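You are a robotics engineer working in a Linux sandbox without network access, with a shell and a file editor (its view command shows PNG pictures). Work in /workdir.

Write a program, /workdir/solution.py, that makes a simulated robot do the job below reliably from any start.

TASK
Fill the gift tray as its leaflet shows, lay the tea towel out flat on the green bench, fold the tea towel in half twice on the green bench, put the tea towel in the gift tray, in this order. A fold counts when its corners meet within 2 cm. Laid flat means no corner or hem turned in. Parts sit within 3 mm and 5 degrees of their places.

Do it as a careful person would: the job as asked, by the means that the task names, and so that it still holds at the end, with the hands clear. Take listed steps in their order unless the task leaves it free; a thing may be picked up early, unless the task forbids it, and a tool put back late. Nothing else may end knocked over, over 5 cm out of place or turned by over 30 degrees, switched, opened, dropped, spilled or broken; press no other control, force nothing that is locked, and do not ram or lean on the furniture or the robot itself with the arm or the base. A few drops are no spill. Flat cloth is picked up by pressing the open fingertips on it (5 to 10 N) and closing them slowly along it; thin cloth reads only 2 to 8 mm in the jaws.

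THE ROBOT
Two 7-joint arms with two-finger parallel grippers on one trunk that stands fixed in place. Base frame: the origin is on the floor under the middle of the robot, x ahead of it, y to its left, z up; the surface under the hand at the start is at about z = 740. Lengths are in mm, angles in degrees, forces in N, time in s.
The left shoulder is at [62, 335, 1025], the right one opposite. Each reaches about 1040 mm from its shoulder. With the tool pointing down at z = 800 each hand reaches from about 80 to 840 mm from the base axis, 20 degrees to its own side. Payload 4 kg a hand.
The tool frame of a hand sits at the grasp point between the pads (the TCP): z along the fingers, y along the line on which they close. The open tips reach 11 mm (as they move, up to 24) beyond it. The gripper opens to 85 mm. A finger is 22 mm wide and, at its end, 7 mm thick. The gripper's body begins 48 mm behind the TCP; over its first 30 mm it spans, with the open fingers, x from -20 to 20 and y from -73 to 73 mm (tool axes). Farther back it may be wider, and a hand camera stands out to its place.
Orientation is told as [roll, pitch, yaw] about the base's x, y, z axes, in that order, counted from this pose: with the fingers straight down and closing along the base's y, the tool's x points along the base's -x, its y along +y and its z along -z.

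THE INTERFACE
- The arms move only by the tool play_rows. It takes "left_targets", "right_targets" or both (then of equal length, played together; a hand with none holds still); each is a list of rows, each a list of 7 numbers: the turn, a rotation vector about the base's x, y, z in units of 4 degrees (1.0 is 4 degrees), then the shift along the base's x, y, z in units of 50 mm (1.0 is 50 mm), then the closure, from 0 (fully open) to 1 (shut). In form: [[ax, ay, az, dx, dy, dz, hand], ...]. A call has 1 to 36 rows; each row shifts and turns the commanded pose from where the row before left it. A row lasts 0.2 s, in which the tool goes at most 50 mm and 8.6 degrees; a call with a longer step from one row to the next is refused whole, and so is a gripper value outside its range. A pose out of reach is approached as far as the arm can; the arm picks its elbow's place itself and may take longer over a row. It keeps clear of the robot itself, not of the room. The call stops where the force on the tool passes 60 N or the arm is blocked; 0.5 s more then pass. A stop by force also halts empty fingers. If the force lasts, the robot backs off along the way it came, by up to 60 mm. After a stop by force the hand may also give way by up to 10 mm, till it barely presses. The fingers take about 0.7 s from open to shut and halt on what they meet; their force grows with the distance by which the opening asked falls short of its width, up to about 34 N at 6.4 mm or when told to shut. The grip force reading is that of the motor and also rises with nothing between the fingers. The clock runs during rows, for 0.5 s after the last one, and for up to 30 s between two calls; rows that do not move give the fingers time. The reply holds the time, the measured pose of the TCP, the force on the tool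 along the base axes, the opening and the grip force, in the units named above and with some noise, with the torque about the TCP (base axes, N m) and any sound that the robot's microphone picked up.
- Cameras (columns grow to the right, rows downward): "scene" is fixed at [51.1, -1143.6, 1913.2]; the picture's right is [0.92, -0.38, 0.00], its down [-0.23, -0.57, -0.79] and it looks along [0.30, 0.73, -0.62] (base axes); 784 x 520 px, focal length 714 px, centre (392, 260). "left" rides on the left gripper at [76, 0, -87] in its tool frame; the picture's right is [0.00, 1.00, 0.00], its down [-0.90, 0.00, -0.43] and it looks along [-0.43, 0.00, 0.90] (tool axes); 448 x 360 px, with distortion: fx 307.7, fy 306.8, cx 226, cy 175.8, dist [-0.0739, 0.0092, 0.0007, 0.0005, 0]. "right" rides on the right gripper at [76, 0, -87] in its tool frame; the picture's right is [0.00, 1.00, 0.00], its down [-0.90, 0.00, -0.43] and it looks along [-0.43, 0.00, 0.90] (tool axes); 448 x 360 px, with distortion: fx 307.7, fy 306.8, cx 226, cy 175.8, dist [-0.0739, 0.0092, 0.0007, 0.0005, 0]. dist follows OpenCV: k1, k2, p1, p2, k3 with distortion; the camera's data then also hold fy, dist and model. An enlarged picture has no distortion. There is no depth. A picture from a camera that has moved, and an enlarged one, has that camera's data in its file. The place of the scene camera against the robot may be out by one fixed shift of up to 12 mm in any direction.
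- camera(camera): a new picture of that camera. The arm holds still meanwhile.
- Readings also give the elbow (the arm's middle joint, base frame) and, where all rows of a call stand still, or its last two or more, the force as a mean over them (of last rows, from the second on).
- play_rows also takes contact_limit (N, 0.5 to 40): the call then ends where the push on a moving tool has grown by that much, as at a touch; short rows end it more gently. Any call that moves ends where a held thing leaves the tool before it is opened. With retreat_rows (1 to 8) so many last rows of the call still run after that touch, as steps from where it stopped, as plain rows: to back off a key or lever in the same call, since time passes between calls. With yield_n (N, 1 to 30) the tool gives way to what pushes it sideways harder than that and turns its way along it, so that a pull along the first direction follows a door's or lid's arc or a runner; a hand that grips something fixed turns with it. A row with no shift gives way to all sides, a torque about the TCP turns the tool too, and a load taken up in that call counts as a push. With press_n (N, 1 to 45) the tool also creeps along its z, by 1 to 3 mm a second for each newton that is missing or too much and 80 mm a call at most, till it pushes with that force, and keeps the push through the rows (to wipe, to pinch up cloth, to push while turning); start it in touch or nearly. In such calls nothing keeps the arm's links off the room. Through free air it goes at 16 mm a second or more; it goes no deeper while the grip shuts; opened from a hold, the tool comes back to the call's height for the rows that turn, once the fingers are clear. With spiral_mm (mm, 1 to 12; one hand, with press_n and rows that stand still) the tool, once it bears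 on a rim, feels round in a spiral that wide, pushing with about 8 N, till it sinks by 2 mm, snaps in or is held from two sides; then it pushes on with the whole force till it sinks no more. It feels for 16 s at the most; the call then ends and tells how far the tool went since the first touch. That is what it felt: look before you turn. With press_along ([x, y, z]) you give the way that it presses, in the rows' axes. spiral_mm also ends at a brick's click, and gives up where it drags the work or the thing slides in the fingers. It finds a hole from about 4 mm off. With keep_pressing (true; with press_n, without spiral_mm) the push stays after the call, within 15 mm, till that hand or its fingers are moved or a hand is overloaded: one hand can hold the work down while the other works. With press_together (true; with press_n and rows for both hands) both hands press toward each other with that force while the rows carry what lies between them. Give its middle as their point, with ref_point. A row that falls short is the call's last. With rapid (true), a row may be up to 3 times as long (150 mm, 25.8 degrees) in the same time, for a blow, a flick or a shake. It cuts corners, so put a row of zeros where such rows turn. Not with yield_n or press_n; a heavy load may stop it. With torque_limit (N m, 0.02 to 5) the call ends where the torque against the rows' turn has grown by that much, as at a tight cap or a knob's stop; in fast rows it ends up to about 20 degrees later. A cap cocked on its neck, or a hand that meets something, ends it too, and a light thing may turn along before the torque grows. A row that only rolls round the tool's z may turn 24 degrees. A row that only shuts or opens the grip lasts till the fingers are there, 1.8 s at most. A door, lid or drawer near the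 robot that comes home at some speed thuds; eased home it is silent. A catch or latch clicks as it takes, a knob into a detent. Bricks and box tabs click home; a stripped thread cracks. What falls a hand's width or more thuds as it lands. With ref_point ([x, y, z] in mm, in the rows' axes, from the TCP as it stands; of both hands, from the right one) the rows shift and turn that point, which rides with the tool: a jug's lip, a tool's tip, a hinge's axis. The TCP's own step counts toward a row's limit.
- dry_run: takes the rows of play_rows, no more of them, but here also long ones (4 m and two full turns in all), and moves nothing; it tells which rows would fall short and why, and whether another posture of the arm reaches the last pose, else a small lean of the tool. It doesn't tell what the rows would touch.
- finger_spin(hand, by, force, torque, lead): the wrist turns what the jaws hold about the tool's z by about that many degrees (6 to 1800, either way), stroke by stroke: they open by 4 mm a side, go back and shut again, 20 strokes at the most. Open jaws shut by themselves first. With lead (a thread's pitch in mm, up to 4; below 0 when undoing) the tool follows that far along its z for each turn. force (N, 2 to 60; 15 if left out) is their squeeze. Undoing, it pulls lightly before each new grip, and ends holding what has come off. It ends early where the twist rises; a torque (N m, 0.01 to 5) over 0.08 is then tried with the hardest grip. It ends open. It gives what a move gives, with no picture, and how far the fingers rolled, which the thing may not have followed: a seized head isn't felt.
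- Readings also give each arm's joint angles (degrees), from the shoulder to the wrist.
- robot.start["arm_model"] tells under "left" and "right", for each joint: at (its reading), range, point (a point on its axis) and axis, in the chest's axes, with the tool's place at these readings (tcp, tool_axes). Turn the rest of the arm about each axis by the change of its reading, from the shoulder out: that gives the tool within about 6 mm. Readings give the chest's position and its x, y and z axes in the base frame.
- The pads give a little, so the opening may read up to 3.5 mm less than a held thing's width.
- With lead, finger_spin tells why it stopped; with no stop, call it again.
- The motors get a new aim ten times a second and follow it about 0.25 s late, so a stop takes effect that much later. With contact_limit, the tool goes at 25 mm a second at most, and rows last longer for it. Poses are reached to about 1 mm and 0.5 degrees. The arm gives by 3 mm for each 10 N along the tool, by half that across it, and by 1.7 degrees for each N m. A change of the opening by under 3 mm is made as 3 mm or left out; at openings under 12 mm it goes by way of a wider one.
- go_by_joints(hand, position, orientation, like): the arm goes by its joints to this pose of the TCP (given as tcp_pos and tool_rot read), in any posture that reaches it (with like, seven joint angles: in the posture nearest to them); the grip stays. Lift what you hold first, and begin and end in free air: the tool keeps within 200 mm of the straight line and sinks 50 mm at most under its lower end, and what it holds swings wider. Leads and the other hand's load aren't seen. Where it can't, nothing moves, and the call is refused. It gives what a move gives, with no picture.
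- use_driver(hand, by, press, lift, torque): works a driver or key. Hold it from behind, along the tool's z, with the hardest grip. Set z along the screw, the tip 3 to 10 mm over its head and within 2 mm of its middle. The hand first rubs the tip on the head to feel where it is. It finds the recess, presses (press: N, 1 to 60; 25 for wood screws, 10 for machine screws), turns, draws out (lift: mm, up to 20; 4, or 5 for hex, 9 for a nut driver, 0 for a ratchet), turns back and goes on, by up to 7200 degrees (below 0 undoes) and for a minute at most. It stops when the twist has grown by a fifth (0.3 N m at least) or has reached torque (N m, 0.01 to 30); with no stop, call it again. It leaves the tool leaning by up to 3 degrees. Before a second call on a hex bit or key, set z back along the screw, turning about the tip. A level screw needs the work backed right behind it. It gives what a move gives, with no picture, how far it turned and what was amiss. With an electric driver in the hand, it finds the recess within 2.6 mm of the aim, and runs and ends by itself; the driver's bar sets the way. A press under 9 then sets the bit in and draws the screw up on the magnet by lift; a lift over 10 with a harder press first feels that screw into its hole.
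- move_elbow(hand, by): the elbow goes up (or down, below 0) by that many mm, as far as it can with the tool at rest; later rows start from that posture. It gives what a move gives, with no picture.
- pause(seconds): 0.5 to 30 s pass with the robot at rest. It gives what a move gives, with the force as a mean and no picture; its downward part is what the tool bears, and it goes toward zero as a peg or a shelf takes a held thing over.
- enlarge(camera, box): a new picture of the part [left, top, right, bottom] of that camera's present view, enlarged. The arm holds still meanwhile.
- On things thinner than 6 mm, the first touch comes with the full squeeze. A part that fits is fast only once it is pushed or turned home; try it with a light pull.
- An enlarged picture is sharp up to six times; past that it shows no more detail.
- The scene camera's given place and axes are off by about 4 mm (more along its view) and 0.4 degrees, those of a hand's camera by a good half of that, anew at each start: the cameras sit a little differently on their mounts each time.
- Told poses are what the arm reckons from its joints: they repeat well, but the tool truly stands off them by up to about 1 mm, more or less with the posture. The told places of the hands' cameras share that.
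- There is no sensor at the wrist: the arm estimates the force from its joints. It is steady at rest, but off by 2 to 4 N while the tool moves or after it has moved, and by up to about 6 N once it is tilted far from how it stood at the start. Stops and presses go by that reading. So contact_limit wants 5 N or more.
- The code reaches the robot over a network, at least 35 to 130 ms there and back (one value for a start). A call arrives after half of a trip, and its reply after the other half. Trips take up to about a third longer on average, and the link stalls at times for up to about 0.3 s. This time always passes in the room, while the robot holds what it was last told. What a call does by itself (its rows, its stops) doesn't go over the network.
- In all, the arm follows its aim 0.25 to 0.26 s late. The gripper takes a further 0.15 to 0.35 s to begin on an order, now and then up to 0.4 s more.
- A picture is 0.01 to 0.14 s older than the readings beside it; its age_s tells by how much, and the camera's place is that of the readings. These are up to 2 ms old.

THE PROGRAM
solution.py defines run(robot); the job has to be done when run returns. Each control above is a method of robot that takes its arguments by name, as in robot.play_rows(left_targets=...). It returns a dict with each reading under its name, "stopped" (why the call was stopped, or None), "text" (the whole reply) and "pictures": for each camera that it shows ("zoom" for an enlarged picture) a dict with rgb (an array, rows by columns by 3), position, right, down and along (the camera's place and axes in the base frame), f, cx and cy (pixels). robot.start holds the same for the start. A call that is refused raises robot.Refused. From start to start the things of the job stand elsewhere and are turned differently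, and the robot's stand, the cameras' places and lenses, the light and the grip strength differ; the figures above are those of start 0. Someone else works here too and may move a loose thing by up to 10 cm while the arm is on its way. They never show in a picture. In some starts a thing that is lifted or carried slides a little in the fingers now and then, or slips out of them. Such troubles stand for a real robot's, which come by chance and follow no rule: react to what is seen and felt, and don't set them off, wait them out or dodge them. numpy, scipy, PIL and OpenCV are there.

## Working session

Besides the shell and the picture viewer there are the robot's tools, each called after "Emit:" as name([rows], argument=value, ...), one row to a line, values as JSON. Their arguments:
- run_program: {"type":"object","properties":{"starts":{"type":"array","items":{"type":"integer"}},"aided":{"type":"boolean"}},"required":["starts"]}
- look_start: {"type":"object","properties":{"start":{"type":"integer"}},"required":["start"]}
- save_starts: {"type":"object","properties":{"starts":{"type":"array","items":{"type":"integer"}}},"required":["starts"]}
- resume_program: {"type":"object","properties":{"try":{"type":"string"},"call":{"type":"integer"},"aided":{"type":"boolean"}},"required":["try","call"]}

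Start 0 reads:
t: 0.0
left_tcp_pos: [543.4, 354.9, 1024.4]
left_tool_rot: [0.0, 0.0, -0.1]
left_wrist_force: [0.0, 0.0, 0.0]
left_wrist_torque: [0.0, 0.0, 0.0]
left_opening: 85.2
left_gripper_force: 0.1
left_joint angles: [16.8, 26.5, 31.9, 79.2, -13.9, 78.2, -164.7]
left_elbow: [244.8, 281.1, 1399.9]
right_tcp_pos: [453.0, -77.6, 1034.9]
right_tool_rot: [0.0, 0.0, 0.0]
right_wrist_force: [0.0, 0.0, 0.0]
right_wrist_torque: [0.0, 0.0, 0.0]
right_opening: 85.2
right_gripper_force: 0.0
right_joint angles: [22.1, 23.5, -16.1, 79.8, 6.5, 77.6, 141.7]
right_elbow: [216.0, -272.9, 1411.0]
chest position: [-0.0, -0.1, 1024.7]
chest axes: [[1.0, -0.0004, 0.0], [0.0004, 1.0, 0.0], [0.0, 0.0, 1.0]]
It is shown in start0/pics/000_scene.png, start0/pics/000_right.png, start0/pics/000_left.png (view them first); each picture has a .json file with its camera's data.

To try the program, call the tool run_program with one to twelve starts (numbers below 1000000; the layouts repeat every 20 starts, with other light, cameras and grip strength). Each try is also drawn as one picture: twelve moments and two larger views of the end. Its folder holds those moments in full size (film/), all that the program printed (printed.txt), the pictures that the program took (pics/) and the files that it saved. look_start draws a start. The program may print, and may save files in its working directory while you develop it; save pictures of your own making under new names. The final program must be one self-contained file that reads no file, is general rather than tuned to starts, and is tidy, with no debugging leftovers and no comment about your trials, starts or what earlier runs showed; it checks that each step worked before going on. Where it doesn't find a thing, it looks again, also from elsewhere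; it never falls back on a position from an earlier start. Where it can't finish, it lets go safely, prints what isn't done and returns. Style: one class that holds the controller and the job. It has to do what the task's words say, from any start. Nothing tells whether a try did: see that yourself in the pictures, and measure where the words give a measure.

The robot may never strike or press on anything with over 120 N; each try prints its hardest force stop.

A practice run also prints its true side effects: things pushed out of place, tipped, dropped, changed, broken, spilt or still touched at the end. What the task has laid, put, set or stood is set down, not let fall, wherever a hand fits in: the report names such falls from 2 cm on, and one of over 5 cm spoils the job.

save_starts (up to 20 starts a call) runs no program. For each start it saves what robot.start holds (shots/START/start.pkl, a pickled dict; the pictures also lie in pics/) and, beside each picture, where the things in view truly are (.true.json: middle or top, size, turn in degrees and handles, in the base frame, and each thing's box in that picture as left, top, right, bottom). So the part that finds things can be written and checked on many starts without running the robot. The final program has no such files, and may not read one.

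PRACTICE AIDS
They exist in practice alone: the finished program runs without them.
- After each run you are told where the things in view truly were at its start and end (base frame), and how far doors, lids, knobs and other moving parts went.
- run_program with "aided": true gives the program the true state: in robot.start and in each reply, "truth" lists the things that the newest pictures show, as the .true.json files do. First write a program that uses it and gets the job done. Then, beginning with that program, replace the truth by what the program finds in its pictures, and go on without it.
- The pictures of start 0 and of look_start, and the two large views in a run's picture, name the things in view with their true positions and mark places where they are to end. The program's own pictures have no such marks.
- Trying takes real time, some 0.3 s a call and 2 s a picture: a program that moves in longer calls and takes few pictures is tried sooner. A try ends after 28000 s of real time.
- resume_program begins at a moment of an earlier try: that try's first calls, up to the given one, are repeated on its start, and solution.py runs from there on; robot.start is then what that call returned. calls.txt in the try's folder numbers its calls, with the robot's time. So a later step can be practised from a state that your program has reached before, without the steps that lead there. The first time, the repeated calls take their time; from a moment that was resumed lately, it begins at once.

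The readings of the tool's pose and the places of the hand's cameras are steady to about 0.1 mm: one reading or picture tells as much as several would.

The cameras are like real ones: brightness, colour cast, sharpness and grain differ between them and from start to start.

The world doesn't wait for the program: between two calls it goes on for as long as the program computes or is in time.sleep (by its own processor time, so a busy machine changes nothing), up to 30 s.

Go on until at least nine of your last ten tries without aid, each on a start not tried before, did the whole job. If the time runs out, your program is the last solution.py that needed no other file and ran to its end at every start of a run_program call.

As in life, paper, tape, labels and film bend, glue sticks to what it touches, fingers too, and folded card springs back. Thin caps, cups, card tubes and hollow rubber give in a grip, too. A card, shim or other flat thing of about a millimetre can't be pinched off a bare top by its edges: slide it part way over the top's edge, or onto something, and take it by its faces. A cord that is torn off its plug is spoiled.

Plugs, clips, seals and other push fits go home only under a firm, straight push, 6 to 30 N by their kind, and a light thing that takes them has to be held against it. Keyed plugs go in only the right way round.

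```bash
cd /workdir; ls -laR . | head -50; cat start0/pics/*.json; nproc; free -g; python3 -c "import numpy, scipy, cv2, PIL; print(numpy.__version__, scipy.__version__, cv2.__version__, PIL.__version__)"
```

```text
.:
total 16
drwxr-xr-x  4 agent agent 4096 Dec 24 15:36 .
drwxr-xr-x 22 root  root  4096 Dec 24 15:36 ..
drwxr-xr-x  2 agent agent 4096 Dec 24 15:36 pics
drwxr-xr-x  3 agent agent 4096 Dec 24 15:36 start0

./pics:
total 8
drwxr-xr-x 2 agent agent 4096 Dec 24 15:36 .
drwxr-xr-x 4 agent agent 4096 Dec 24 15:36 ..

./start0:
total 12
drwxr-xr-x 3 agent agent 4096 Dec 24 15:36 .
drwxr-xr-x 4 agent agent 4096 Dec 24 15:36 ..
drwxr-xr-x 2 agent agent 4096 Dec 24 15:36 pics

./start0/pics:
total 1116
drwxr-xr-x 2 agent agent   4096 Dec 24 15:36 .
drwxr-xr-x 3 agent agent   4096 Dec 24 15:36 ..
-rw-r--r-- 1 agent agent    270 Jan  1  1970 000_left.json
-rw-r--r-- 1 agent agent 219016 Jan  1  1970 000_left.png
-rw-r--r-- 1 agent agent    273 Jan  1  1970 000_right.json
-rw-r--r-- 1 agent agent 254239 Jan  1  1970 000_right.png
-rw-r--r-- 1 agent agent    196 Jan  1  1970 000_scene.json
-rw-r--r-- 1 agent agent 641914 Jan  1  1970 000_scene.png
{"position": [468.9, 354.1, 1111.8], "right": [0.001, 1.0, 0.0007], "down": [0.9024, -0.0012, 0.4307], "along": [0.4307, 0.0002, -0.9024], "f": 307.7, "cx": 226.0, "cy": 175.8, "fy": 306.8, "dist": [-0.0739, 0.0092, 0.0007, 0.0005, 0], "model": "radial", "age_s": 0.015}{"position": [377.2, -76.0, 1123.1], "right": [-0.0001, 1.0, -0.0005], "down": [0.9029, 0.0003, 0.4298], "along": [0.4298, -0.0004, -0.9029], "f": 307.7, "cx": 226.0, "cy": 175.8, "fy": 306.8, "dist": [-0.0739, 0.0092, 0.0007, 0.0005, 0], "model": "radial", "age_s": 0.018}{"position": [51.1, -1143.6, 1913.2], "right": [0.9249, -0.3802, 0.0], "down": [-0.2349, -0.5714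, -0.7863], "along": [0.299, 0.7273, -0.6178], "f": 714.3, "cx": 392.0, "cy": 260.0, "age_s": 0.097}2
               total        used        free      shared  buff/cache   available
Mem:               3           0           3           0           0           3
Swap:              0           0           0
2.3.5 1.16.1 4.12.0 12.3.0
```

View /workdir/start0/pics/000_scene.png

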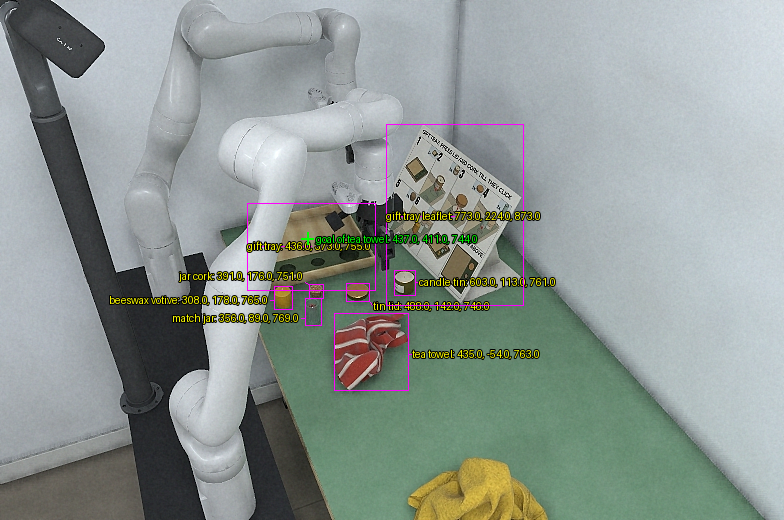

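View /workdir/start0/pics/000_right.png

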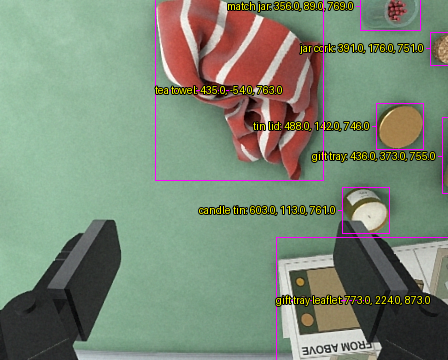

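View /workdir/start0/pics/000_left.png

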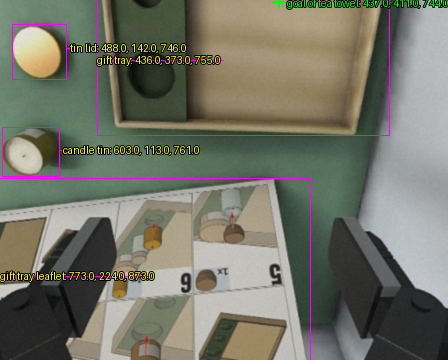

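Emit:
save_starts(starts=[0,1,2,3,4,5,6,7,8,9,10,11,12,13,14,15,16,17,18,19])

```text
shots/0: start.pkl, pics/000_scene.true.json, pics/000_right.true.json, pics/000_left.true.json
shots/1: start.pkl, pics/000_scene.true.json, pics/000_right.true.json, pics/000_left.true.json
shots/2: start.pkl, pics/000_scene.true.json, pics/000_right.true.json, pics/000_left.true.json
shots/3: start.pkl, pics/000_scene.true.json, pics/000_right.true.json, pics/000_left.true.json
shots/4: start.pkl, pics/000_scene.true.json, pics/000_right.true.json, pics/000_left.true.json
shots/5: start.pkl, pics/000_scene.true.json, pics/000_right.true.json, pics/000_left.true.json
shots/6: start.pkl, pics/000_scene.true.json, pics/000_right.true.json, pics/000_left.true.json
shots/7: start.pkl, pics/000_scene.true.json, pics/000_right.true.json, pics/000_left.true.json
shots/8: start.pkl, pics/000_scene.true.json, pics/000_right.true.json, pics/000_left.true.json
shots/9: start.pkl, pics/000_scene.true.json, pics/000_right.true.json, pics/000_left.true.json
shots/10: start.pkl, pics/000_scene.true.json, pics/000_right.true.json, pics/000_left.true.json
shots/11: start.pkl, pics/000_scene.true.json, pics/000_right.true.json, pics/000_left.true.json
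shots/12: start.pkl, pics/000_scene.true.json, pics/000_right.true.json, pics/000_left.true.json
shots/13: start.pkl, pics/000_scene.true.json, pics/000_right.true.json, pics/000_left.true.json
shots/14: start.pkl, pics/000_scene.true.json, pics/000_right.true.json, pics/000_left.true.json
shots/15: start.pkl, pics/000_scene.true.json, pics/000_right.true.json, pics/000_left.true.json
shots/16: start.pkl, pics/000_scene.true.json, pics/000_right.true.json, pics/000_left.true.json
shots/17: start.pkl, pics/000_scene.true.json, pics/000_right.true.json, pics/000_left.true.json
shots/18: start.pkl, pics/000_scene.true.json, pics/000_right.true.json, pics/000_left.true.json
shots/19: start.pkl, pics/000_scene.true.json, pics/000_right.true.json, pics/000_left.true.json
```

```bash
cd /workdir; ls -R shots/0; cat shots/0/pics/000_scene.true.json; echo; python3 -c "
import pickle
s=pickle.load(open('shots/0/start.pkl','rb'))
for k,v in s.items():
    if k=='pictures':
        for c,p in v.items(): print(c,{a:(b if a!='rgb' else b.shape) for a,b in p.items()})
    else: print(k,':',v)
"
```

```text
shots/0:
pics
start.pkl

shots/0/pics:
000_left.json
000_left.png
000_left.true.json
000_right.json
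000_right.png
000_right.true.json
000_scene.json
000_scene.png
000_scene.true.json
{"time_s": 0.0, "things": [{"name": "gift tray", "centre": [436.0, 373.0, 755.0], "size": [280.0, 280.0, 30.0], "yaw": -92.0, "tilt": 0, "foot_top_z": [740.0, 770.0], "box": [247, 203, 375, 290]}, {"name": "candle tin", "centre": [603.0, 113.0, 761.0], "size": [50.0, 50.0, 42.0], "yaw": -79.0, "tilt": 0, "foot_top_z": [740.0, 782.0], "box": [394, 270, 415, 295]}, {"name": "match jar", "centre": [356.0, 89.0, 769.0], "size": [34.0, 34.0, 58.0], "yaw": 130.0, "tilt": 0, "foot_top_z": [740.0, 798.0], "box": [305, 298, 321, 325]}, {"name": "beeswax votive", "centre": [308.0, 178.0, 765.0], "size": [40.0, 40.0, 50.0], "yaw": 158.0, "tilt": 0, "foot_top_z": [740.0, 790.0], "box": [274, 286, 292, 309]}, {"name": "tin lid", "centre": [488.0, 142.0, 746.0], "size": [57.0, 57.0, 12.0], "yaw": 108.0, "tilt": 0, "foot_top_z": [740.0, 752.0], "box": [346, 283, 369, 301]}, {"name": "jar cork", "centre": [391.0, 176.0, 751.0], "size": [33.0, 33.0, 22.0], "yaw": -174.0, "tilt": 0, "foot_top_z": [740.0, 762.0], "box": [309, 284, 323, 298]}, {"name": "tea towel", "centre": [435.0, -54.0, 763.0], "corners": [[424.0, -142.0, 762.0], [561.0, 17.0, 753.0], [389.0, 25.0, 752.0], [350.0, -149.0, 755.0]], "top_z": 809.0, "own_corners": [[561.0, 17.0, 753.0], [537.0, -62.0, 741.0], [348.0, -102.0, 741.0], [433.0, 23.0, 751.0]], "lies_open": 0.2, "box": [334, 313, 408, 390]}, {"name": "green bench", "top": [588.0, -194.0, 740.0], "size": [1460.0, 700.0], "yaw": -90.0}, {"name": "gift tray", "top": [437.0, 411.0, 744.0], "size": [188.0, 264.0], "yaw": -92.0}, {"name": "gift tray leaflet", "centre": [773.0, 224.0, 873.0], "size": [420.0, 193.0, 265.0], "yaw": -82.0, "tilt": 0, "foot_top_z": [740.0, 1005.0], "box": [386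, 124, 523, 305]}]}
stopped : None
text : t: 0.0
left_tcp_pos: [543.4, 354.9, 1024.4]
left_tool_rot: [0.0, 0.0, -0.1]
left_wrist_force: [0.0, 0.0, 0.0]
left_wrist_torque: [0.0, 0.0, 0.0]
left_opening: 85.2
left_gripper_force: 0.1
left_joint angles: [16.8, 26.5, 31.9, 79.2, -13.9, 78.2, -164.7]
left_elbow: [244.8, 281.1, 1399.9]
right_tcp_pos: [453.0, -77.6, 1034.9]
right_tool_rot: [0.0, 0.0, 0.0]
right_wrist_force: [0.0, 0.0, 0.0]
right_wrist_torque: [0.0, 0.0, 0.0]
right_opening: 85.2
right_gripper_force: 0.0
right_joint angles: [22.1, 23.5, -16.1, 79.8, 6.5, 77.6, 141.7]
right_elbow: [216.0, -272.9, 1411.0]
chest position: [-0.0, -0.1, 1024.7]
chest axes: [[1.0, -0.0004, 0.0], [0.0004, 1.0, 0.0], [0.0, 0.0, 1.0]]
t : 0.0
left_tcp_pos : [543.4, 354.9, 1024.4]
left_tool_rot : [0.0, 0.0, -0.1]
left_wrist_force : [0.0, 0.0, 0.0]
left_wrist_torque : [0.0, 0.0, 0.0]
left_opening : 85.2
left_gripper_force : 0.1
left_joint angles : [16.8, 26.5, 31.9, 79.2, -13.9, 78.2, -164.7]
left_elbow : [244.8, 281.1, 1399.9]
right_tcp_pos : [453.0, -77.6, 1034.9]
right_tool_rot : [0.0, 0.0, 0.0]
right_wrist_force : [0.0, 0.0, 0.0]
right_wrist_torque : [0.0, 0.0, 0.0]
right_opening : 85.2
right_gripper_force : 0.0
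right_joint angles : [22.1, 23.5, -16.1, 79.8, 6.5, 77.6, 141.7]
right_elbow : [216.0, -272.9, 1411.0]
chest position : [-0.0, -0.1, 1024.7]
chest axes : [[1.0, -0.0004, 0.0], [0.0004, 1.0, 0.0], [0.0, 0.0, 1.0]]
scene {'position': array([   51.1, -1143.6,  1913.2]), 'right': array([ 0.9249, -0.3802,  0.    ]), 'down': array([-0.2349, -0.5714, -0.7863]), 'along': array([ 0.299 ,  0.7273, -0.6178]), 'f': 714.3, 'cx': 392.0, 'cy': 260.0, 'age_s': 0.097, 'rgb': (520, 784, 3)}
right {'position': array([ 377.2,  -76. , 1123.1]), 'right': array([-1.e-04,  1.e+00, -5.e-04]), 'down': array([9.029e-01, 3.000e-04, 4.298e-01]), 'along': array([ 4.298e-01, -4.000e-04, -9.029e-01]), 'f': 307.7, 'cx': 226.0, 'cy': 175.8, 'fy': 306.8, 'dist': array([-0.0739,  0.0092,  0.0007,  0.0005,  0.    ]), 'model': 'radial', 'age_s': 0.018, 'rgb': (360, 448, 3)}
left {'position': array([ 468.9,  354.1, 1111.8]), 'right': array([1.e-03, 1.e+00, 7.e-04]), 'down': array([ 0.9024, -0.0012,  0.4307]), 'along': array([ 4.307e-01,  2.000e-04, -9.024e-01]), 'f': 307.7, 'cx': 226.0, 'cy': 175.8, 'fy': 306.8, 'dist': array([-0.0739,  0.0092,  0.0007,  0.0005,  0.    ]), 'model': 'radial', 'age_s': 0.015, 'rgb': (360, 448, 3)}
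arm_model : {'left': {'at': [16.82, 26.52, 31.89, 79.18, -13.95, 78.17, -164.74], 'range': [[-175.0, 175.0], [-126.0, 126.0], [-175.0, 175.0], [2.0, 145.0], [-175.0, 175.0], [-117.0, 117.0], [-175.0, 175.0]], 'point': [[60.0, 330.0, -128.4], [61.6, 335.1, 0.0], [153.3, 314.1, 188.2], [244.6, 280.8, 375.0], [442.8, 328.2, 330.9], [542.9, 355.2, 309.2], [543.0, 355.1, 141.8]], 'axis': [[0.0, 0.0, -1.0], [0.2894, 0.9572, 0.0], [0.4274, -0.1292, 0.8948], [-0.2068, 0.9495, 0.2359], [0.9447, 0.2565, -0.2044], [-0.2621, 0.9651, -0.0001], [0.0006, 0.0001, -1.0]], 'slides': [False, False, False, False, False, False, False], 'tcp': [543.1, 355.1, -0.3], 'tool_axes': [[-1.0, 0.0011, -0.0006], [0.0011, 1.0, 0.0001], [0.0006, 0.0001, -1.0]]}, 'right': {'at': [22.11, 23.52, -16.06, 79.8, 6.52, 77.62, 141.68], 'range': [[-175.0, 175.0], [-126.0, 126.0], [-175.0, 175.0], [2.0, 145.0], [-175.0, 175.0], [-117.0, 117.0], [-175.0, 175.0]], 'point': [[60.0, -330.0, -128.4], [62.0, -335.0, 0.0], [142.2, -309.3, 192.9], [216.2, -272.6, 386.5], [372.1, -141.4, 342.4], [453.2, -77.2, 319.6], [453.1, -77.2, 152.2]], 'axis': [[0.0, 0.0, 1.0], [-0.3763, 0.9265, 0.0], [-0.3697, -0.1502, -0.9169], [-0.5967, 0.7948, 0.1104], [-0.7664, -0.6053, 0.215], [-0.6199, 0.7847, -0.0006], [0.0001, 0.0008, 1.0]], 'slides': [False, False, False, False, False, False, False], 'tcp': [453.0, -77.3, 10.1], 'tool_axes': [[-1.0, 0.0002, 0.0001], [0.0002, 1.0, -0.0008], [-0.0001, -0.0008, -1.0]]}}
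```

```bash
cd /workdir; mkdir -p tools view; cat > tools/mont.py <<'E'
import sys, cv2, numpy as np
def montage(ims, cols, size=None):
    if size is None: size=(ims[0].shape[1], ims[0].shape[0])
    ims=[cv2.resize(i,size,interpolation=cv2.INTER_AREA) if (i.shape[1],i.shape[0])!=size else i for i in ims]
    while len(ims)%cols: ims.append(np.zeros_like(ims[0]))
    return np.vstack([np.hstack(ims[i:i+cols]) for i in range(0,len(ims),cols)])
if __name__=='__main__':
    out=sys.argv[1]; cols=int(sys.argv[2]); w=int(sys.argv[3])
    ims=[]
    for f in sys.argv[4:]:
        i=cv2.imread(f); 
        if not ims: size=(w,int(i.shape[0]*w/i.shape[1]))
        i=cv2.resize(i,size,interpolation=cv2.INTER_AREA)
        cv2.putText(i,f[-28:],(3,12),0,0.4,(0,255,255),1)
        ims.append(i)
    cv2.imwrite(out,montage(ims,cols))
E
python3 tools/mont.py view/a.png 3 620 $(for i in 0 1 2 3 4 5 6 7 8; do echo shots/$i/pics/000_scene.png; done); python3 tools/mont.py view/b.png 3 620 $(for i in 9 10 11 12 13 14 15 16 17 18 19; do echo shots/$i/pics/000_scene.png; done)
```

```text
(no output)
```

View /workdir/view/a.png

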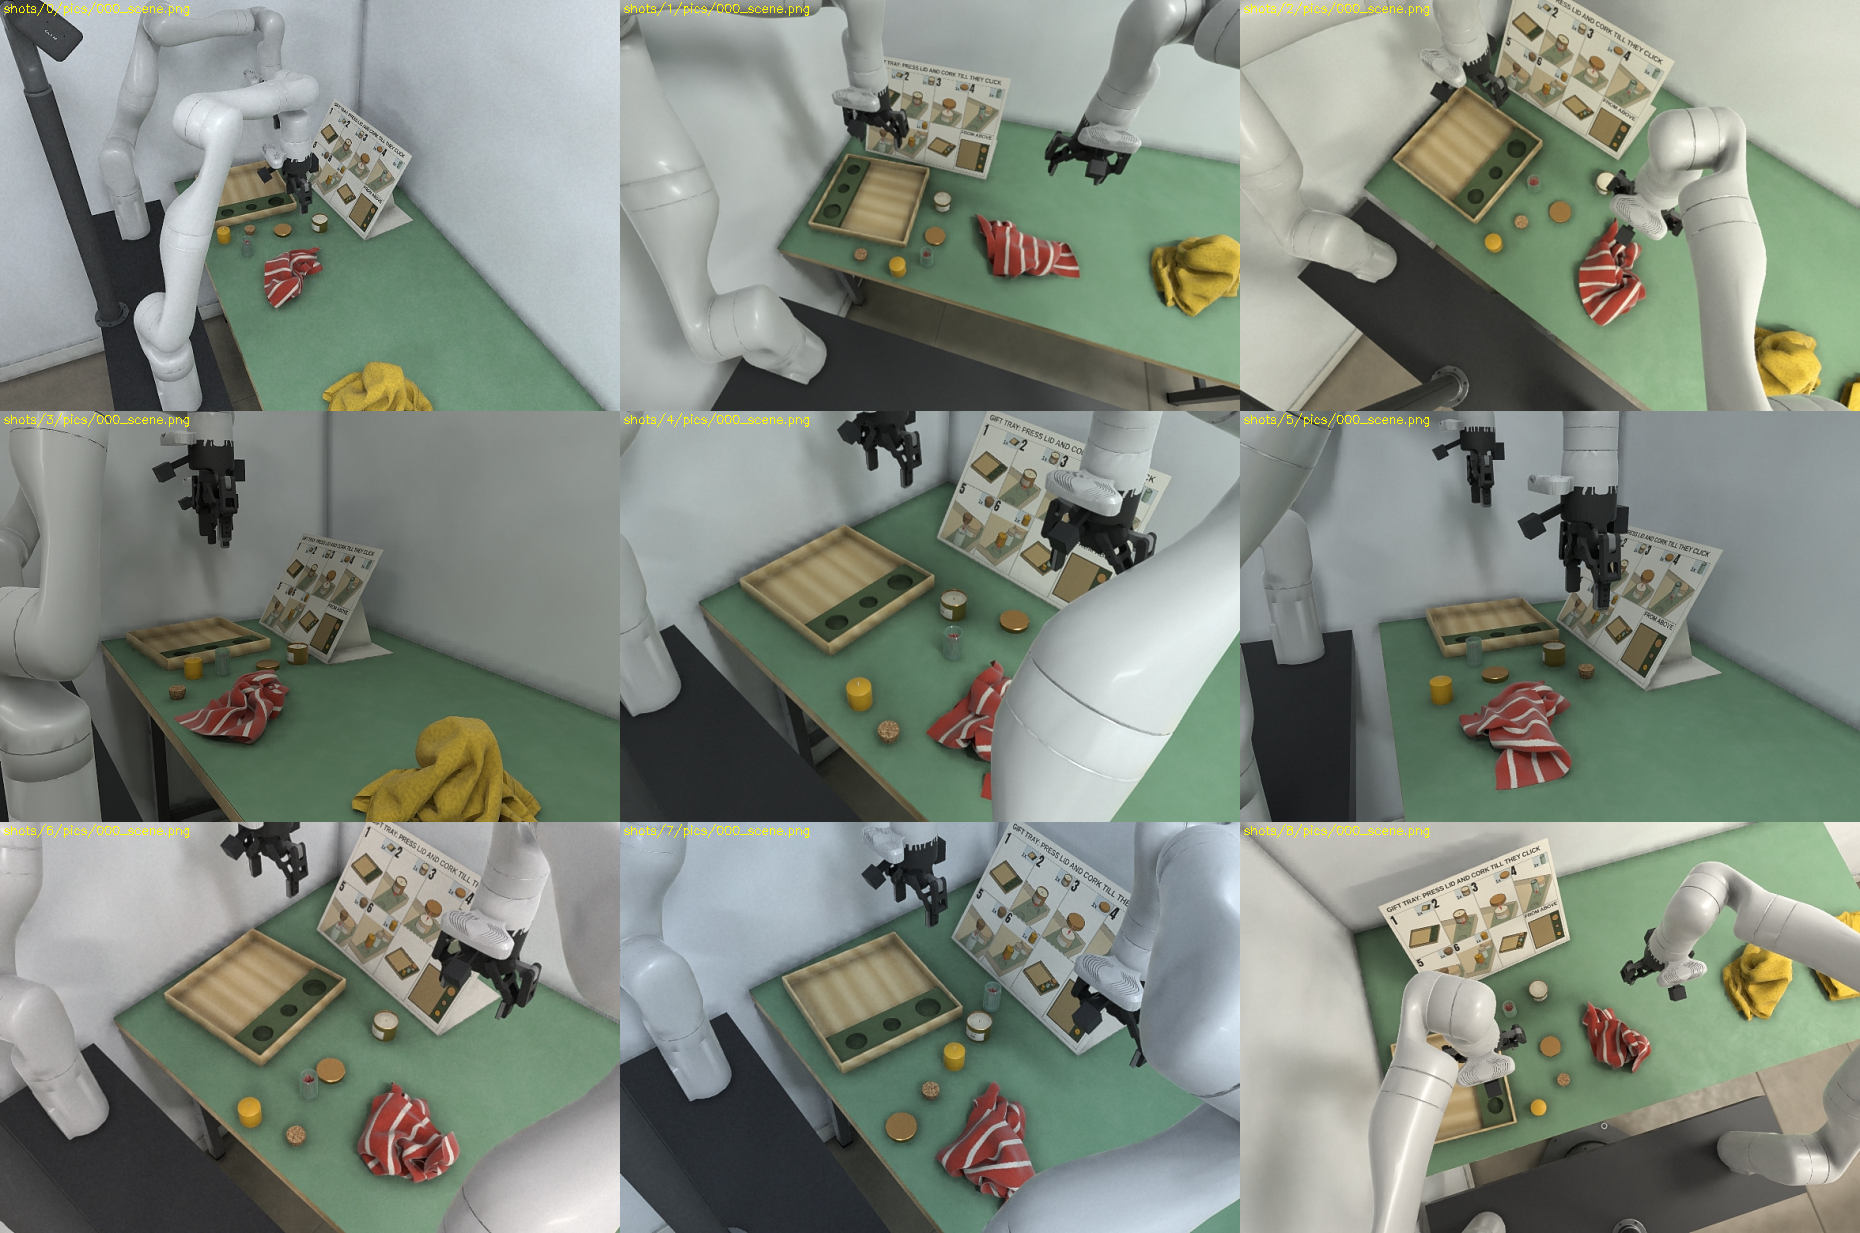

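View /workdir/view/b.png

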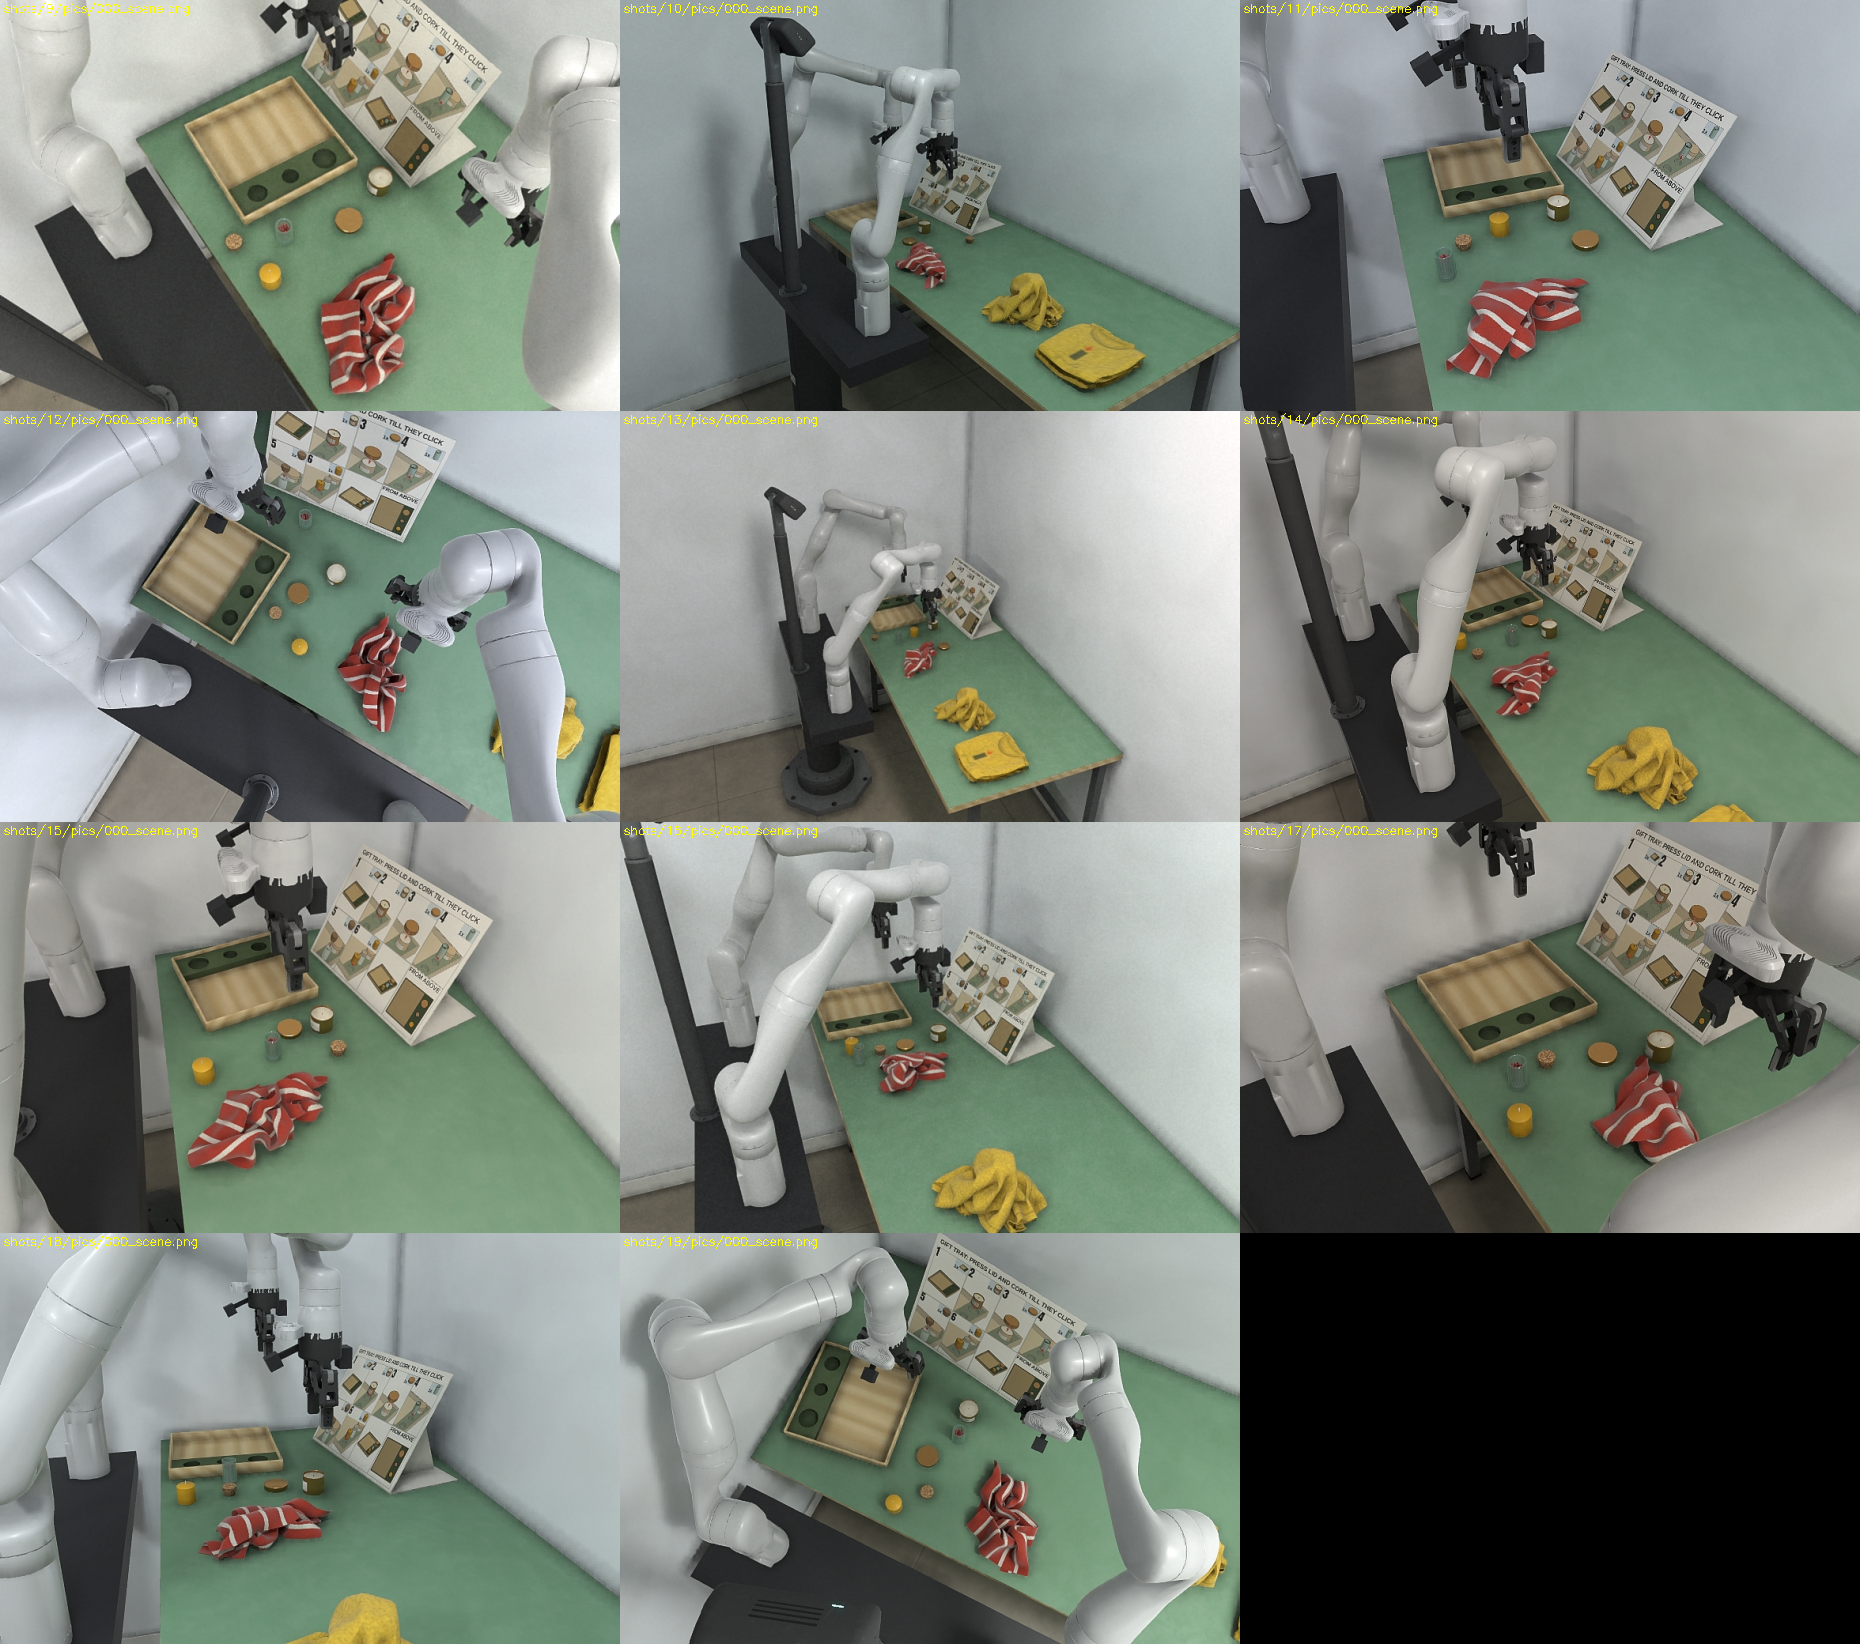

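```bash
cd /workdir; cat > tools/truth.py <<'E'
import json,pickle,sys
for i in range(20):
    t=json.load(open(f'shots/{i}/pics/000_scene.true.json'))
    s=pickle.load(open(f'shots/{i}/start.pkl','rb'))
    print('==',i,'L',s['left_tcp_pos'],'R',s['right_tcp_pos'],'cam',s['pictures']['scene']['position'])
    out=[]
    for o in t['things']:
        n=o['name']
        if 'corners' in o: out.append(f"{n} {[int(v) for v in o['centre']]} top{o['top_z']:.0f} open {o['lies_open']}")
        elif 'centre' in o: out.append(f"{n} {[int(v) for v in o['centre']]} {[int(v) for v in o['size']]}"+(f" y{o['yaw']:.0f}" if 'tray' in n else ''))
        else: out.append(f"{n} top{[int(v) for v in o['top']]} {[int(v) for v in o['size']]} y{o['yaw']:.0f}")
    print('; '.join(out))
E
python3 tools/truth.py
```

```text
== 0 L [543.4, 354.9, 1024.4] R [453.0, -77.6, 1034.9] cam [   51.1 -1143.6  1913.2]
gift tray [436, 373, 755] [280, 280, 30] y-92; candle tin [603, 113, 761] [50, 50, 42]; match jar [356, 89, 769] [34, 34, 58]; beeswax votive [308, 178, 765] [40, 40, 50]; tin lid [488, 142, 746] [57, 57, 12]; jar cork [391, 176, 751] [33, 33, 22]; tea towel [435, -54, 763] top809 open 0.2; green bench top[588, -194, 740] [1460, 700] y-90; gift tray top[437, 411, 744] [188, 264] y-92; gift tray leaflet [773, 224, 873] [420, 193, 265] y-82
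== 1 L [509.7, 303.1, 992.3] R [525.2, -138.2, 997.6] cam [  22.    22.9 1486.4]
gift tray [509, 356, 755] [280, 280, 30] y93; candle tin [545, 151, 761] [50, 50, 42]; match jar [358, 141, 769] [34, 34, 58]; beeswax votive [314, 205, 765] [40, 40, 50]; tin lid [436, 141, 746] [57, 57, 12]; jar cork [321, 311, 751] [33, 33, 22]; tea towel [457, -82, 760] top793 open 0.25; green bench top[638, -194, 740] [1460, 700] y-90; gift tray top[512, 318, 744] [188, 264] y93; gift tray leaflet [785, 253, 873] [420, 193, 265] y-91; yellow t-shirt [522, -519, 775] top869 open 0.17
== 2 L [467.7, 276.0, 1042.0] R [443.1, -123.3, 1051.2] cam [ 184.  -121.2 1808.6]
gift tray [418, 330, 755] [280, 280, 30] y-91; candle tin [558, -13, 761] [50, 50, 42]; match jar [445, 133, 769] [34, 34, 58]; beeswax votive [265, 122, 765] [40, 40, 50]; tin lid [430, 39, 746] [57, 57, 12]; jar cork [348, 101, 751] [33, 33, 22]; tea towel [378, -157, 763] top806 open 0.22; green bench top[538, -244, 740] [1460, 700] y-90; gift tray top[419, 368, 744] [188, 264] y-91; gift tray leaflet [732, 211, 873] [420, 193, 265] y-90
== 3 L [558.1, 420.2, 1009.9] R [374.6, -34.3, 1084.5] cam [  20.7 -938.3 1188.8]
gift tray [486, 416, 755] [280, 280, 30] y-84; candle tin [650, 171, 761] [50, 50, 42]; match jar [466, 186, 769] [34, 34, 58]; beeswax votive [402, 202, 765] [40, 40, 50]; tin lid [570, 169, 746] [57, 57, 12]; jar cork [333, 101, 751] [33, 33, 22]; tea towel [436, -28, 757] top798 open 0.29; green bench top[638, -144, 740] [1460, 700] y-90; gift tray top[483, 454, 744] [188, 264] y-84; gift tray leaflet [804, 318, 873] [420, 193, 265] y-93
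== 4 L [560.5, 280.7, 982.4] R [518.2, -163.9, 1010.7] cam [ -43.8 -430.1 1472.7]
gift tray [456, 333, 755] [280, 280, 30] y-87; candle tin [567, 114, 761] [50, 50, 42]; match jar [483, 37, 769] [34, 34, 58]; beeswax votive [295, 69, 765] [40, 40, 50]; tin lid [628, 12, 746] [57, 57, 12]; jar cork [282, -18, 751] [33, 33, 22]; tea towel [407, -127, 763] top799 open 0.2; green bench top[588, -244, 740] [1460, 700] y-90; gift tray top[454, 371, 744] [188, 264] y-87; gift tray leaflet [821, 108, 873] [420, 193, 265] y-91
== 5 L [472.2, 268.4, 1075.0] R [508.2, -193.0, 987.0] cam [ 222.  -754.9 1178. ]
gift tray [494, 339, 755] [280, 280, 30] y-90; candle tin [576, 91, 761] [50, 50, 42]; match jar [413, 147, 769] [34, 34, 58]; beeswax votive [321, 18, 765] [40, 40, 50]; tin lid [437, 70, 746] [57, 57, 12]; jar cork [612, 3, 751] [33, 33, 22]; tea towel [428, -133, 760] top792 open 0.26; green bench top[588, -244, 740] [1460, 700] y-90; gift tray top[494, 377, 744] [188, 264] y-90; gift tray leaflet [778, 116, 873] [420, 193, 265] y-89
== 6 L [522.3, 282.7, 1033.3] R [528.4, -126.6, 1026.0] cam [ -24.8 -320.7 1575.8]
gift tray [483, 320, 755] [280, 280, 30] y-85; candle tin [591, 49, 761] [50, 50, 42]; match jar [376, 60, 769] [34, 34, 58]; beeswax votive [265, 100, 765] [40, 40, 50]; tin lid [439, 62, 746] [57, 57, 12]; jar cork [290, 9, 751] [33, 33, 22]; tea towel [414, -135, 766] top843 open 0.18; green bench top[588, -244, 740] [1460, 700] y-90; gift tray top[480, 358, 744] [188, 264] y-85; gift tray leaflet [791, 151, 873] [420, 193, 265] y-101
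== 7 L [490.1, 234.7, 993.8] R [511.3, -183.9, 1016.3] cam [   6.8 -417.6 1621.5]
gift tray [419, 304, 755] [280, 280, 30] y-96; candle tin [538, 96, 761] [50, 50, 42]; match jar [608, 135, 769] [34, 34, 58]; beeswax votive [452, 69, 765] [40, 40, 50]; tin lid [286, 15, 746] [57, 57, 12]; jar cork [370, 39, 751] [33, 33, 22]; tea towel [380, -123, 761] top806 open 0.21; green bench top[588, -244, 740] [1460, 700] y-90; gift tray top[422, 342, 744] [188, 264] y-96; gift tray leaflet [761, 136, 873] [420, 193, 265] y-94
== 8 L [425.3, 175.3, 1063.2] R [504.3, -202.3, 983.3] cam [ 266.7  106.8 1836.3]
gift tray [436, 319, 755] [280, 280, 30] y-93; candle tin [612, 30, 761] [50, 50, 42]; match jar [582, 121, 769] [34, 34, 58]; beeswax votive [309, 121, 765] [40, 40, 50]; tin lid [456, 44, 746] [57, 57, 12]; jar cork [359, 38, 751] [33, 33, 22]; tea towel [415, -133, 770] top851 open 0.17; green bench top[588, -244, 740] [1460, 700] y-90; gift tray top[438, 357, 744] [188, 264] y-93; yellow t-shirt [472, -568, 775] top869 open 0.17; gift tray leaflet [805, 118, 873] [420, 193, 265] y-82
== 9 L [476.0, 262.9, 1075.7] R [531.8, -112.7, 996.4] cam [  96.5 -251.8 1697.6]
gift tray [412, 346, 755] [280, 280, 30] y-94; candle tin [548, 129, 761] [50, 50, 42]; match jar [315, 144, 769] [34, 34, 58]; beeswax votive [243, 84, 765] [40, 40, 50]; tin lid [444, 99, 746] [57, 57, 12]; jar cork [224, 189, 751] [33, 33, 22]; tea towel [335, -98, 759] top799 open 0.25; green bench top[538, -194, 740] [1460, 700] y-90; gift tray top[414, 384, 744] [188, 264] y-94; gift tray leaflet [701, 295, 873] [420, 193, 265] y-91
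== 10 L [480.2, 254.3, 1025.4] R [444.8, -116.3, 1082.9] cam [ -609.6 -1578.6  1663.8]
gift tray [440, 377, 755] [280, 280, 30] y-84; candle tin [565, 161, 761] [50, 50, 42]; match jar [378, 136, 769] [34, 34, 58]; tin lid [458, 104, 746] [57, 57, 12]; jar cork [653, -22, 751] [33, 33, 22]; tea towel [394, -97, 761] top798 open 0.23; green bench top[588, -194, 740] [1460, 700] y-90; gift tray top[436, 415, 744] [188, 264] y-84; gift tray leaflet [777, 240, 873] [420, 193, 265] y-86
== 11 L [434.7, 150.6, 1072.4] R [435.4, -148.5, 1091.3] cam [ 299.6 -679.9 1384.2]
gift tray [525, 311, 755] [280, 280, 30] y-92; candle tin [618, 101, 761] [50, 50, 42]; match jar [351, 0, 769] [34, 34, 58]; beeswax votive [481, 90, 765] [40, 40, 50]; tin lid [635, -7, 746] [57, 57, 12]; jar cork [399, 68, 751] [33, 33, 22]; tea towel [440, -150, 761] top802 open 0.23; green bench top[638, -244, 740] [1460, 700] y-90; gift tray top[527, 349, 744] [188, 264] y-92
== 12 L [461.8, 287.3, 1080.0] R [453.0, -80.9, 1057.3] cam [ 237.1   24.7 1839.7]
gift tray [364, 383, 755] [280, 280, 30] y-92; candle tin [512, 107, 761] [50, 50, 42]; match jar [602, 252, 769] [34, 34, 58]; beeswax votive [301, 95, 765] [40, 40, 50]; tin lid [422, 170, 746] [57, 57, 12]; jar cork [346, 194, 751] [33, 33, 22]; tea towel [342, -106, 762] top823 open 0.23; green bench top[538, -194, 740] [1460, 700] y-90; gift tray top[366, 421, 744] [188, 264] y-92; gift tray leaflet [759, 214, 873] [420, 193, 265] y-85
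== 13 L [505.8, 198.6, 1023.2] R [506.3, -199.6, 1019.0] cam [ -249.2 -2195.5  2290.9]
gift tray [491, 321, 755] [280, 280, 30] y93; candle tin [649, 114, 761] [50, 50, 42]; match jar [442, 52, 769] [34, 34, 58]; beeswax votive [535, 83, 765] [40, 40, 50]; tin lid [633, -72, 746] [57, 57, 12]; jar cork [337, 114, 751] [33, 33, 22]; tea towel [485, -139, 760] top797 open 0.2; green bench top[638, -244, 740] [1460, 700] y-90; gift tray top[493, 283, 744] [188, 264] y93; gift tray leaflet [851, 159, 873] [420, 193, 265] y-82; yellow t-shirt [522, -569, 775] top869 open 0.17
== 14 L [421.7, 183.6, 1073.2] R [442.8, -124.5, 1060.3] cam [ -151.4 -1210.8  1765.6]
gift tray [483, 298, 755] [280, 280, 30] y-88; candle tin [565, 18, 761] [50, 50, 42]; match jar [448, 36, 769] [34, 34, 58]; beeswax votive [303, 103, 765] [40, 40, 50]; tin lid [545, 105, 746] [57, 57, 12]; jar cork [327, 26, 751] [33, 33, 22]; tea towel [387, -158, 762] top801 open 0.22; green bench top[588, -244, 740] [1460, 700] y-90; gift tray top[482, 336, 744] [188, 264] y-88; gift tray leaflet [775, 168, 873] [420, 193, 265] y-81
== 15 L [501.0, 211.8, 1036.3] R [447.9, -103.5, 1074.4] cam [ 322.  -638.8 1476.2]
gift tray [434, 314, 755] [280, 280, 30] y101; candle tin [572, 99, 761] [50, 50, 42]; match jar [446, 41, 769] [34, 34, 58]; beeswax votive [301, 22, 765] [40, 40, 50]; tin lid [499, 106, 746] [57, 57, 12]; jar cork [580, 12, 751] [33, 33, 22]; tea towel [395, -114, 760] top798 open 0.26; green bench top[588, -244, 740] [1460, 700] y-90; gift tray top[441, 276, 744] [188, 264] y101; gift tray leaflet [777, 209, 873] [420, 193, 265] y-76
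== 16 L [533.7, 365.6, 996.5] R [537.1, -80.4, 1020.8] cam [  118.  -1277.   1720.7]
gift tray [448, 368, 755] [280, 280, 30] y-90; candle tin [642, 125, 761] [50, 50, 42]; match jar [376, 83, 769] [34, 34, 58]; beeswax votive [369, 148, 765] [40, 40, 50]; tin lid [529, 117, 746] [57, 57, 12]; jar cork [446, 108, 751] [33, 33, 22]; tea towel [496, -27, 765] top830 open 0.2; green bench top[638, -194, 740] [1460, 700] y-90; gift tray top[448, 406, 744] [188, 264] y-90; gift tray leaflet [828, 144, 873] [420, 193, 265] y-78
== 17 L [486.2, 396.2, 1026.0] R [532.0, -110.2, 1016.8] cam [  65.1 -383.5 1472.8]
gift tray [481, 423, 755] [280, 280, 30] y-92; candle tin [642, 122, 761] [50, 50, 42]; match jar [381, 202, 769] [34, 34, 58]; beeswax votive [334, 115, 765] [40, 40, 50]; tin lid [550, 175, 746] [57, 57, 12]; jar cork [451, 215, 751] [33, 33, 22]; tea towel [520, -5, 762] top803 open 0.22; green bench top[638, -144, 740] [1460, 700] y-90; gift tray top[482, 461, 744] [188, 264] y-92; gift tray leaflet [824, 302, 873] [420, 193, 265] y-90; yellow t-shirt [522, -468, 775] top869 open 0.17
== 18 L [502.0, 294.7, 1033.7] R [523.6, -144.4, 994.9] cam [  286.2 -1072.   1287.2]
gift tray [393, 368, 755] [280, 280, 30] y-92; candle tin [572, 87, 761] [50, 50, 42]; match jar [390, 186, 769] [34, 34, 58]; beeswax votive [286, 102, 765] [40, 40, 50]; tin lid [490, 127, 746] [57, 57, 12]; jar cork [381, 117, 751] [33, 33, 22]; tea towel [429, -88, 761] top805 open 0.22; green bench top[588, -194, 740] [1460, 700] y-90; gift tray top[394, 406, 744] [188, 264] y-92; gift tray leaflet [790, 248, 873] [420, 193, 265] y-79; yellow t-shirt [472, -518, 775] top869 open 0.17
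== 19 L [503.8, 203.7, 1029.1] R [522.2, -147.7, 1014.7] cam [  52.  -113.3 2125.7]
gift tray [478, 324, 755] [280, 280, 30] y98; candle tin [584, 43, 761] [50, 50, 42]; match jar [512, 37, 769] [34, 34, 58]; beeswax votive [280, 103, 765] [40, 40, 50]; tin lid [431, 86, 746] [57, 57, 12]; jar cork [344, 45, 751] [33, 33, 22]; tea towel [362, -158, 760] top805 open 0.23; green bench top[588, -244, 740] [1460, 700] y-90; gift tray top[483, 286, 744] [188, 264] y98; gift tray leaflet [785, 79, 873] [420, 193, 265] y-101
```

```bash
cd /workdir; cat > solution.py <<'E'
import numpy as np, pickle, json
from scipy.spatial.transform import Rotation as Rot
def run(robot):
    s=robot.start
    print(json.dumps(s.get('truth'))[:3000])
    # move arms out of the way
    r=robot.play_rows(left_targets=[[0,0,0,-0.3,0.2,0.3,0]]*8,right_targets=[[0,0,0,-0.2,-0.6,0.1,0]]*8)
    print(r['text']); print(r.keys(), r['pictures'].keys())
    p=robot.camera(camera='scene')
    print(p['text'])
    t=[o for o in p['truth'] if isinstance(o,dict) and o.get('name')=='gift tray leaflet'] if isinstance(p['truth'],list) else None
    print(json.dumps(p['truth'])[:3000])
    s=p['pictures']['scene']
    def proj(P):
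        d=np.array(P)-s['position']; z=d@s['along']
        return s['cx']+s['f']*(d@s['right'])/z, s['cy']+s['f']*(d@s['down'])/z
    u,v=proj([785,79,873])
    z=robot.enlarge(camera='scene',box=[int(u-130),max(0,int(v-100)),int(u+130),int(v+100)])
    print(z['text'],{k:(v if k!='rgb' else v.shape) for k,v in z['pictures']['zoom'].items()})
    for du,dv in [(-65,-45),(65,-10),(-65,20),(45,50)]:
        z=robot.enlarge(camera='scene',box=[int(u+du-65),max(0,int(v+dv-50)),int(u+du+65),int(v+dv+50)])
    u,v=proj([478,324,755])
    z=robot.enlarge(camera='scene',box=[int(u-100),max(0,int(v-100)),int(u+100),int(v+100)])
    u,v=proj([450,60,755])
    z=robot.enlarge(camera='scene',box=[int(u-90),max(0,int(v-90)),int(u+90),int(v+90)])
    u,v=proj([362,-158,755])
    z=robot.enlarge(camera='scene',box=[int(u-90),max(0,int(v-90)),int(u+90),int(v+90)])
    z=robot.enlarge(camera='left',box=[0,0,448,360])
    print(z['text'],{k:(v if k!='rgb' else v.shape) for k,v in z['pictures']['zoom'].items()})
    z=robot.enlarge(camera='left',box=[150,100,250,200])
    print(z['text'],{k:(v if k!='rgb' else v.shape) for k,v in z['pictures']['zoom'].items()})
E
```

```text
(no output)
```

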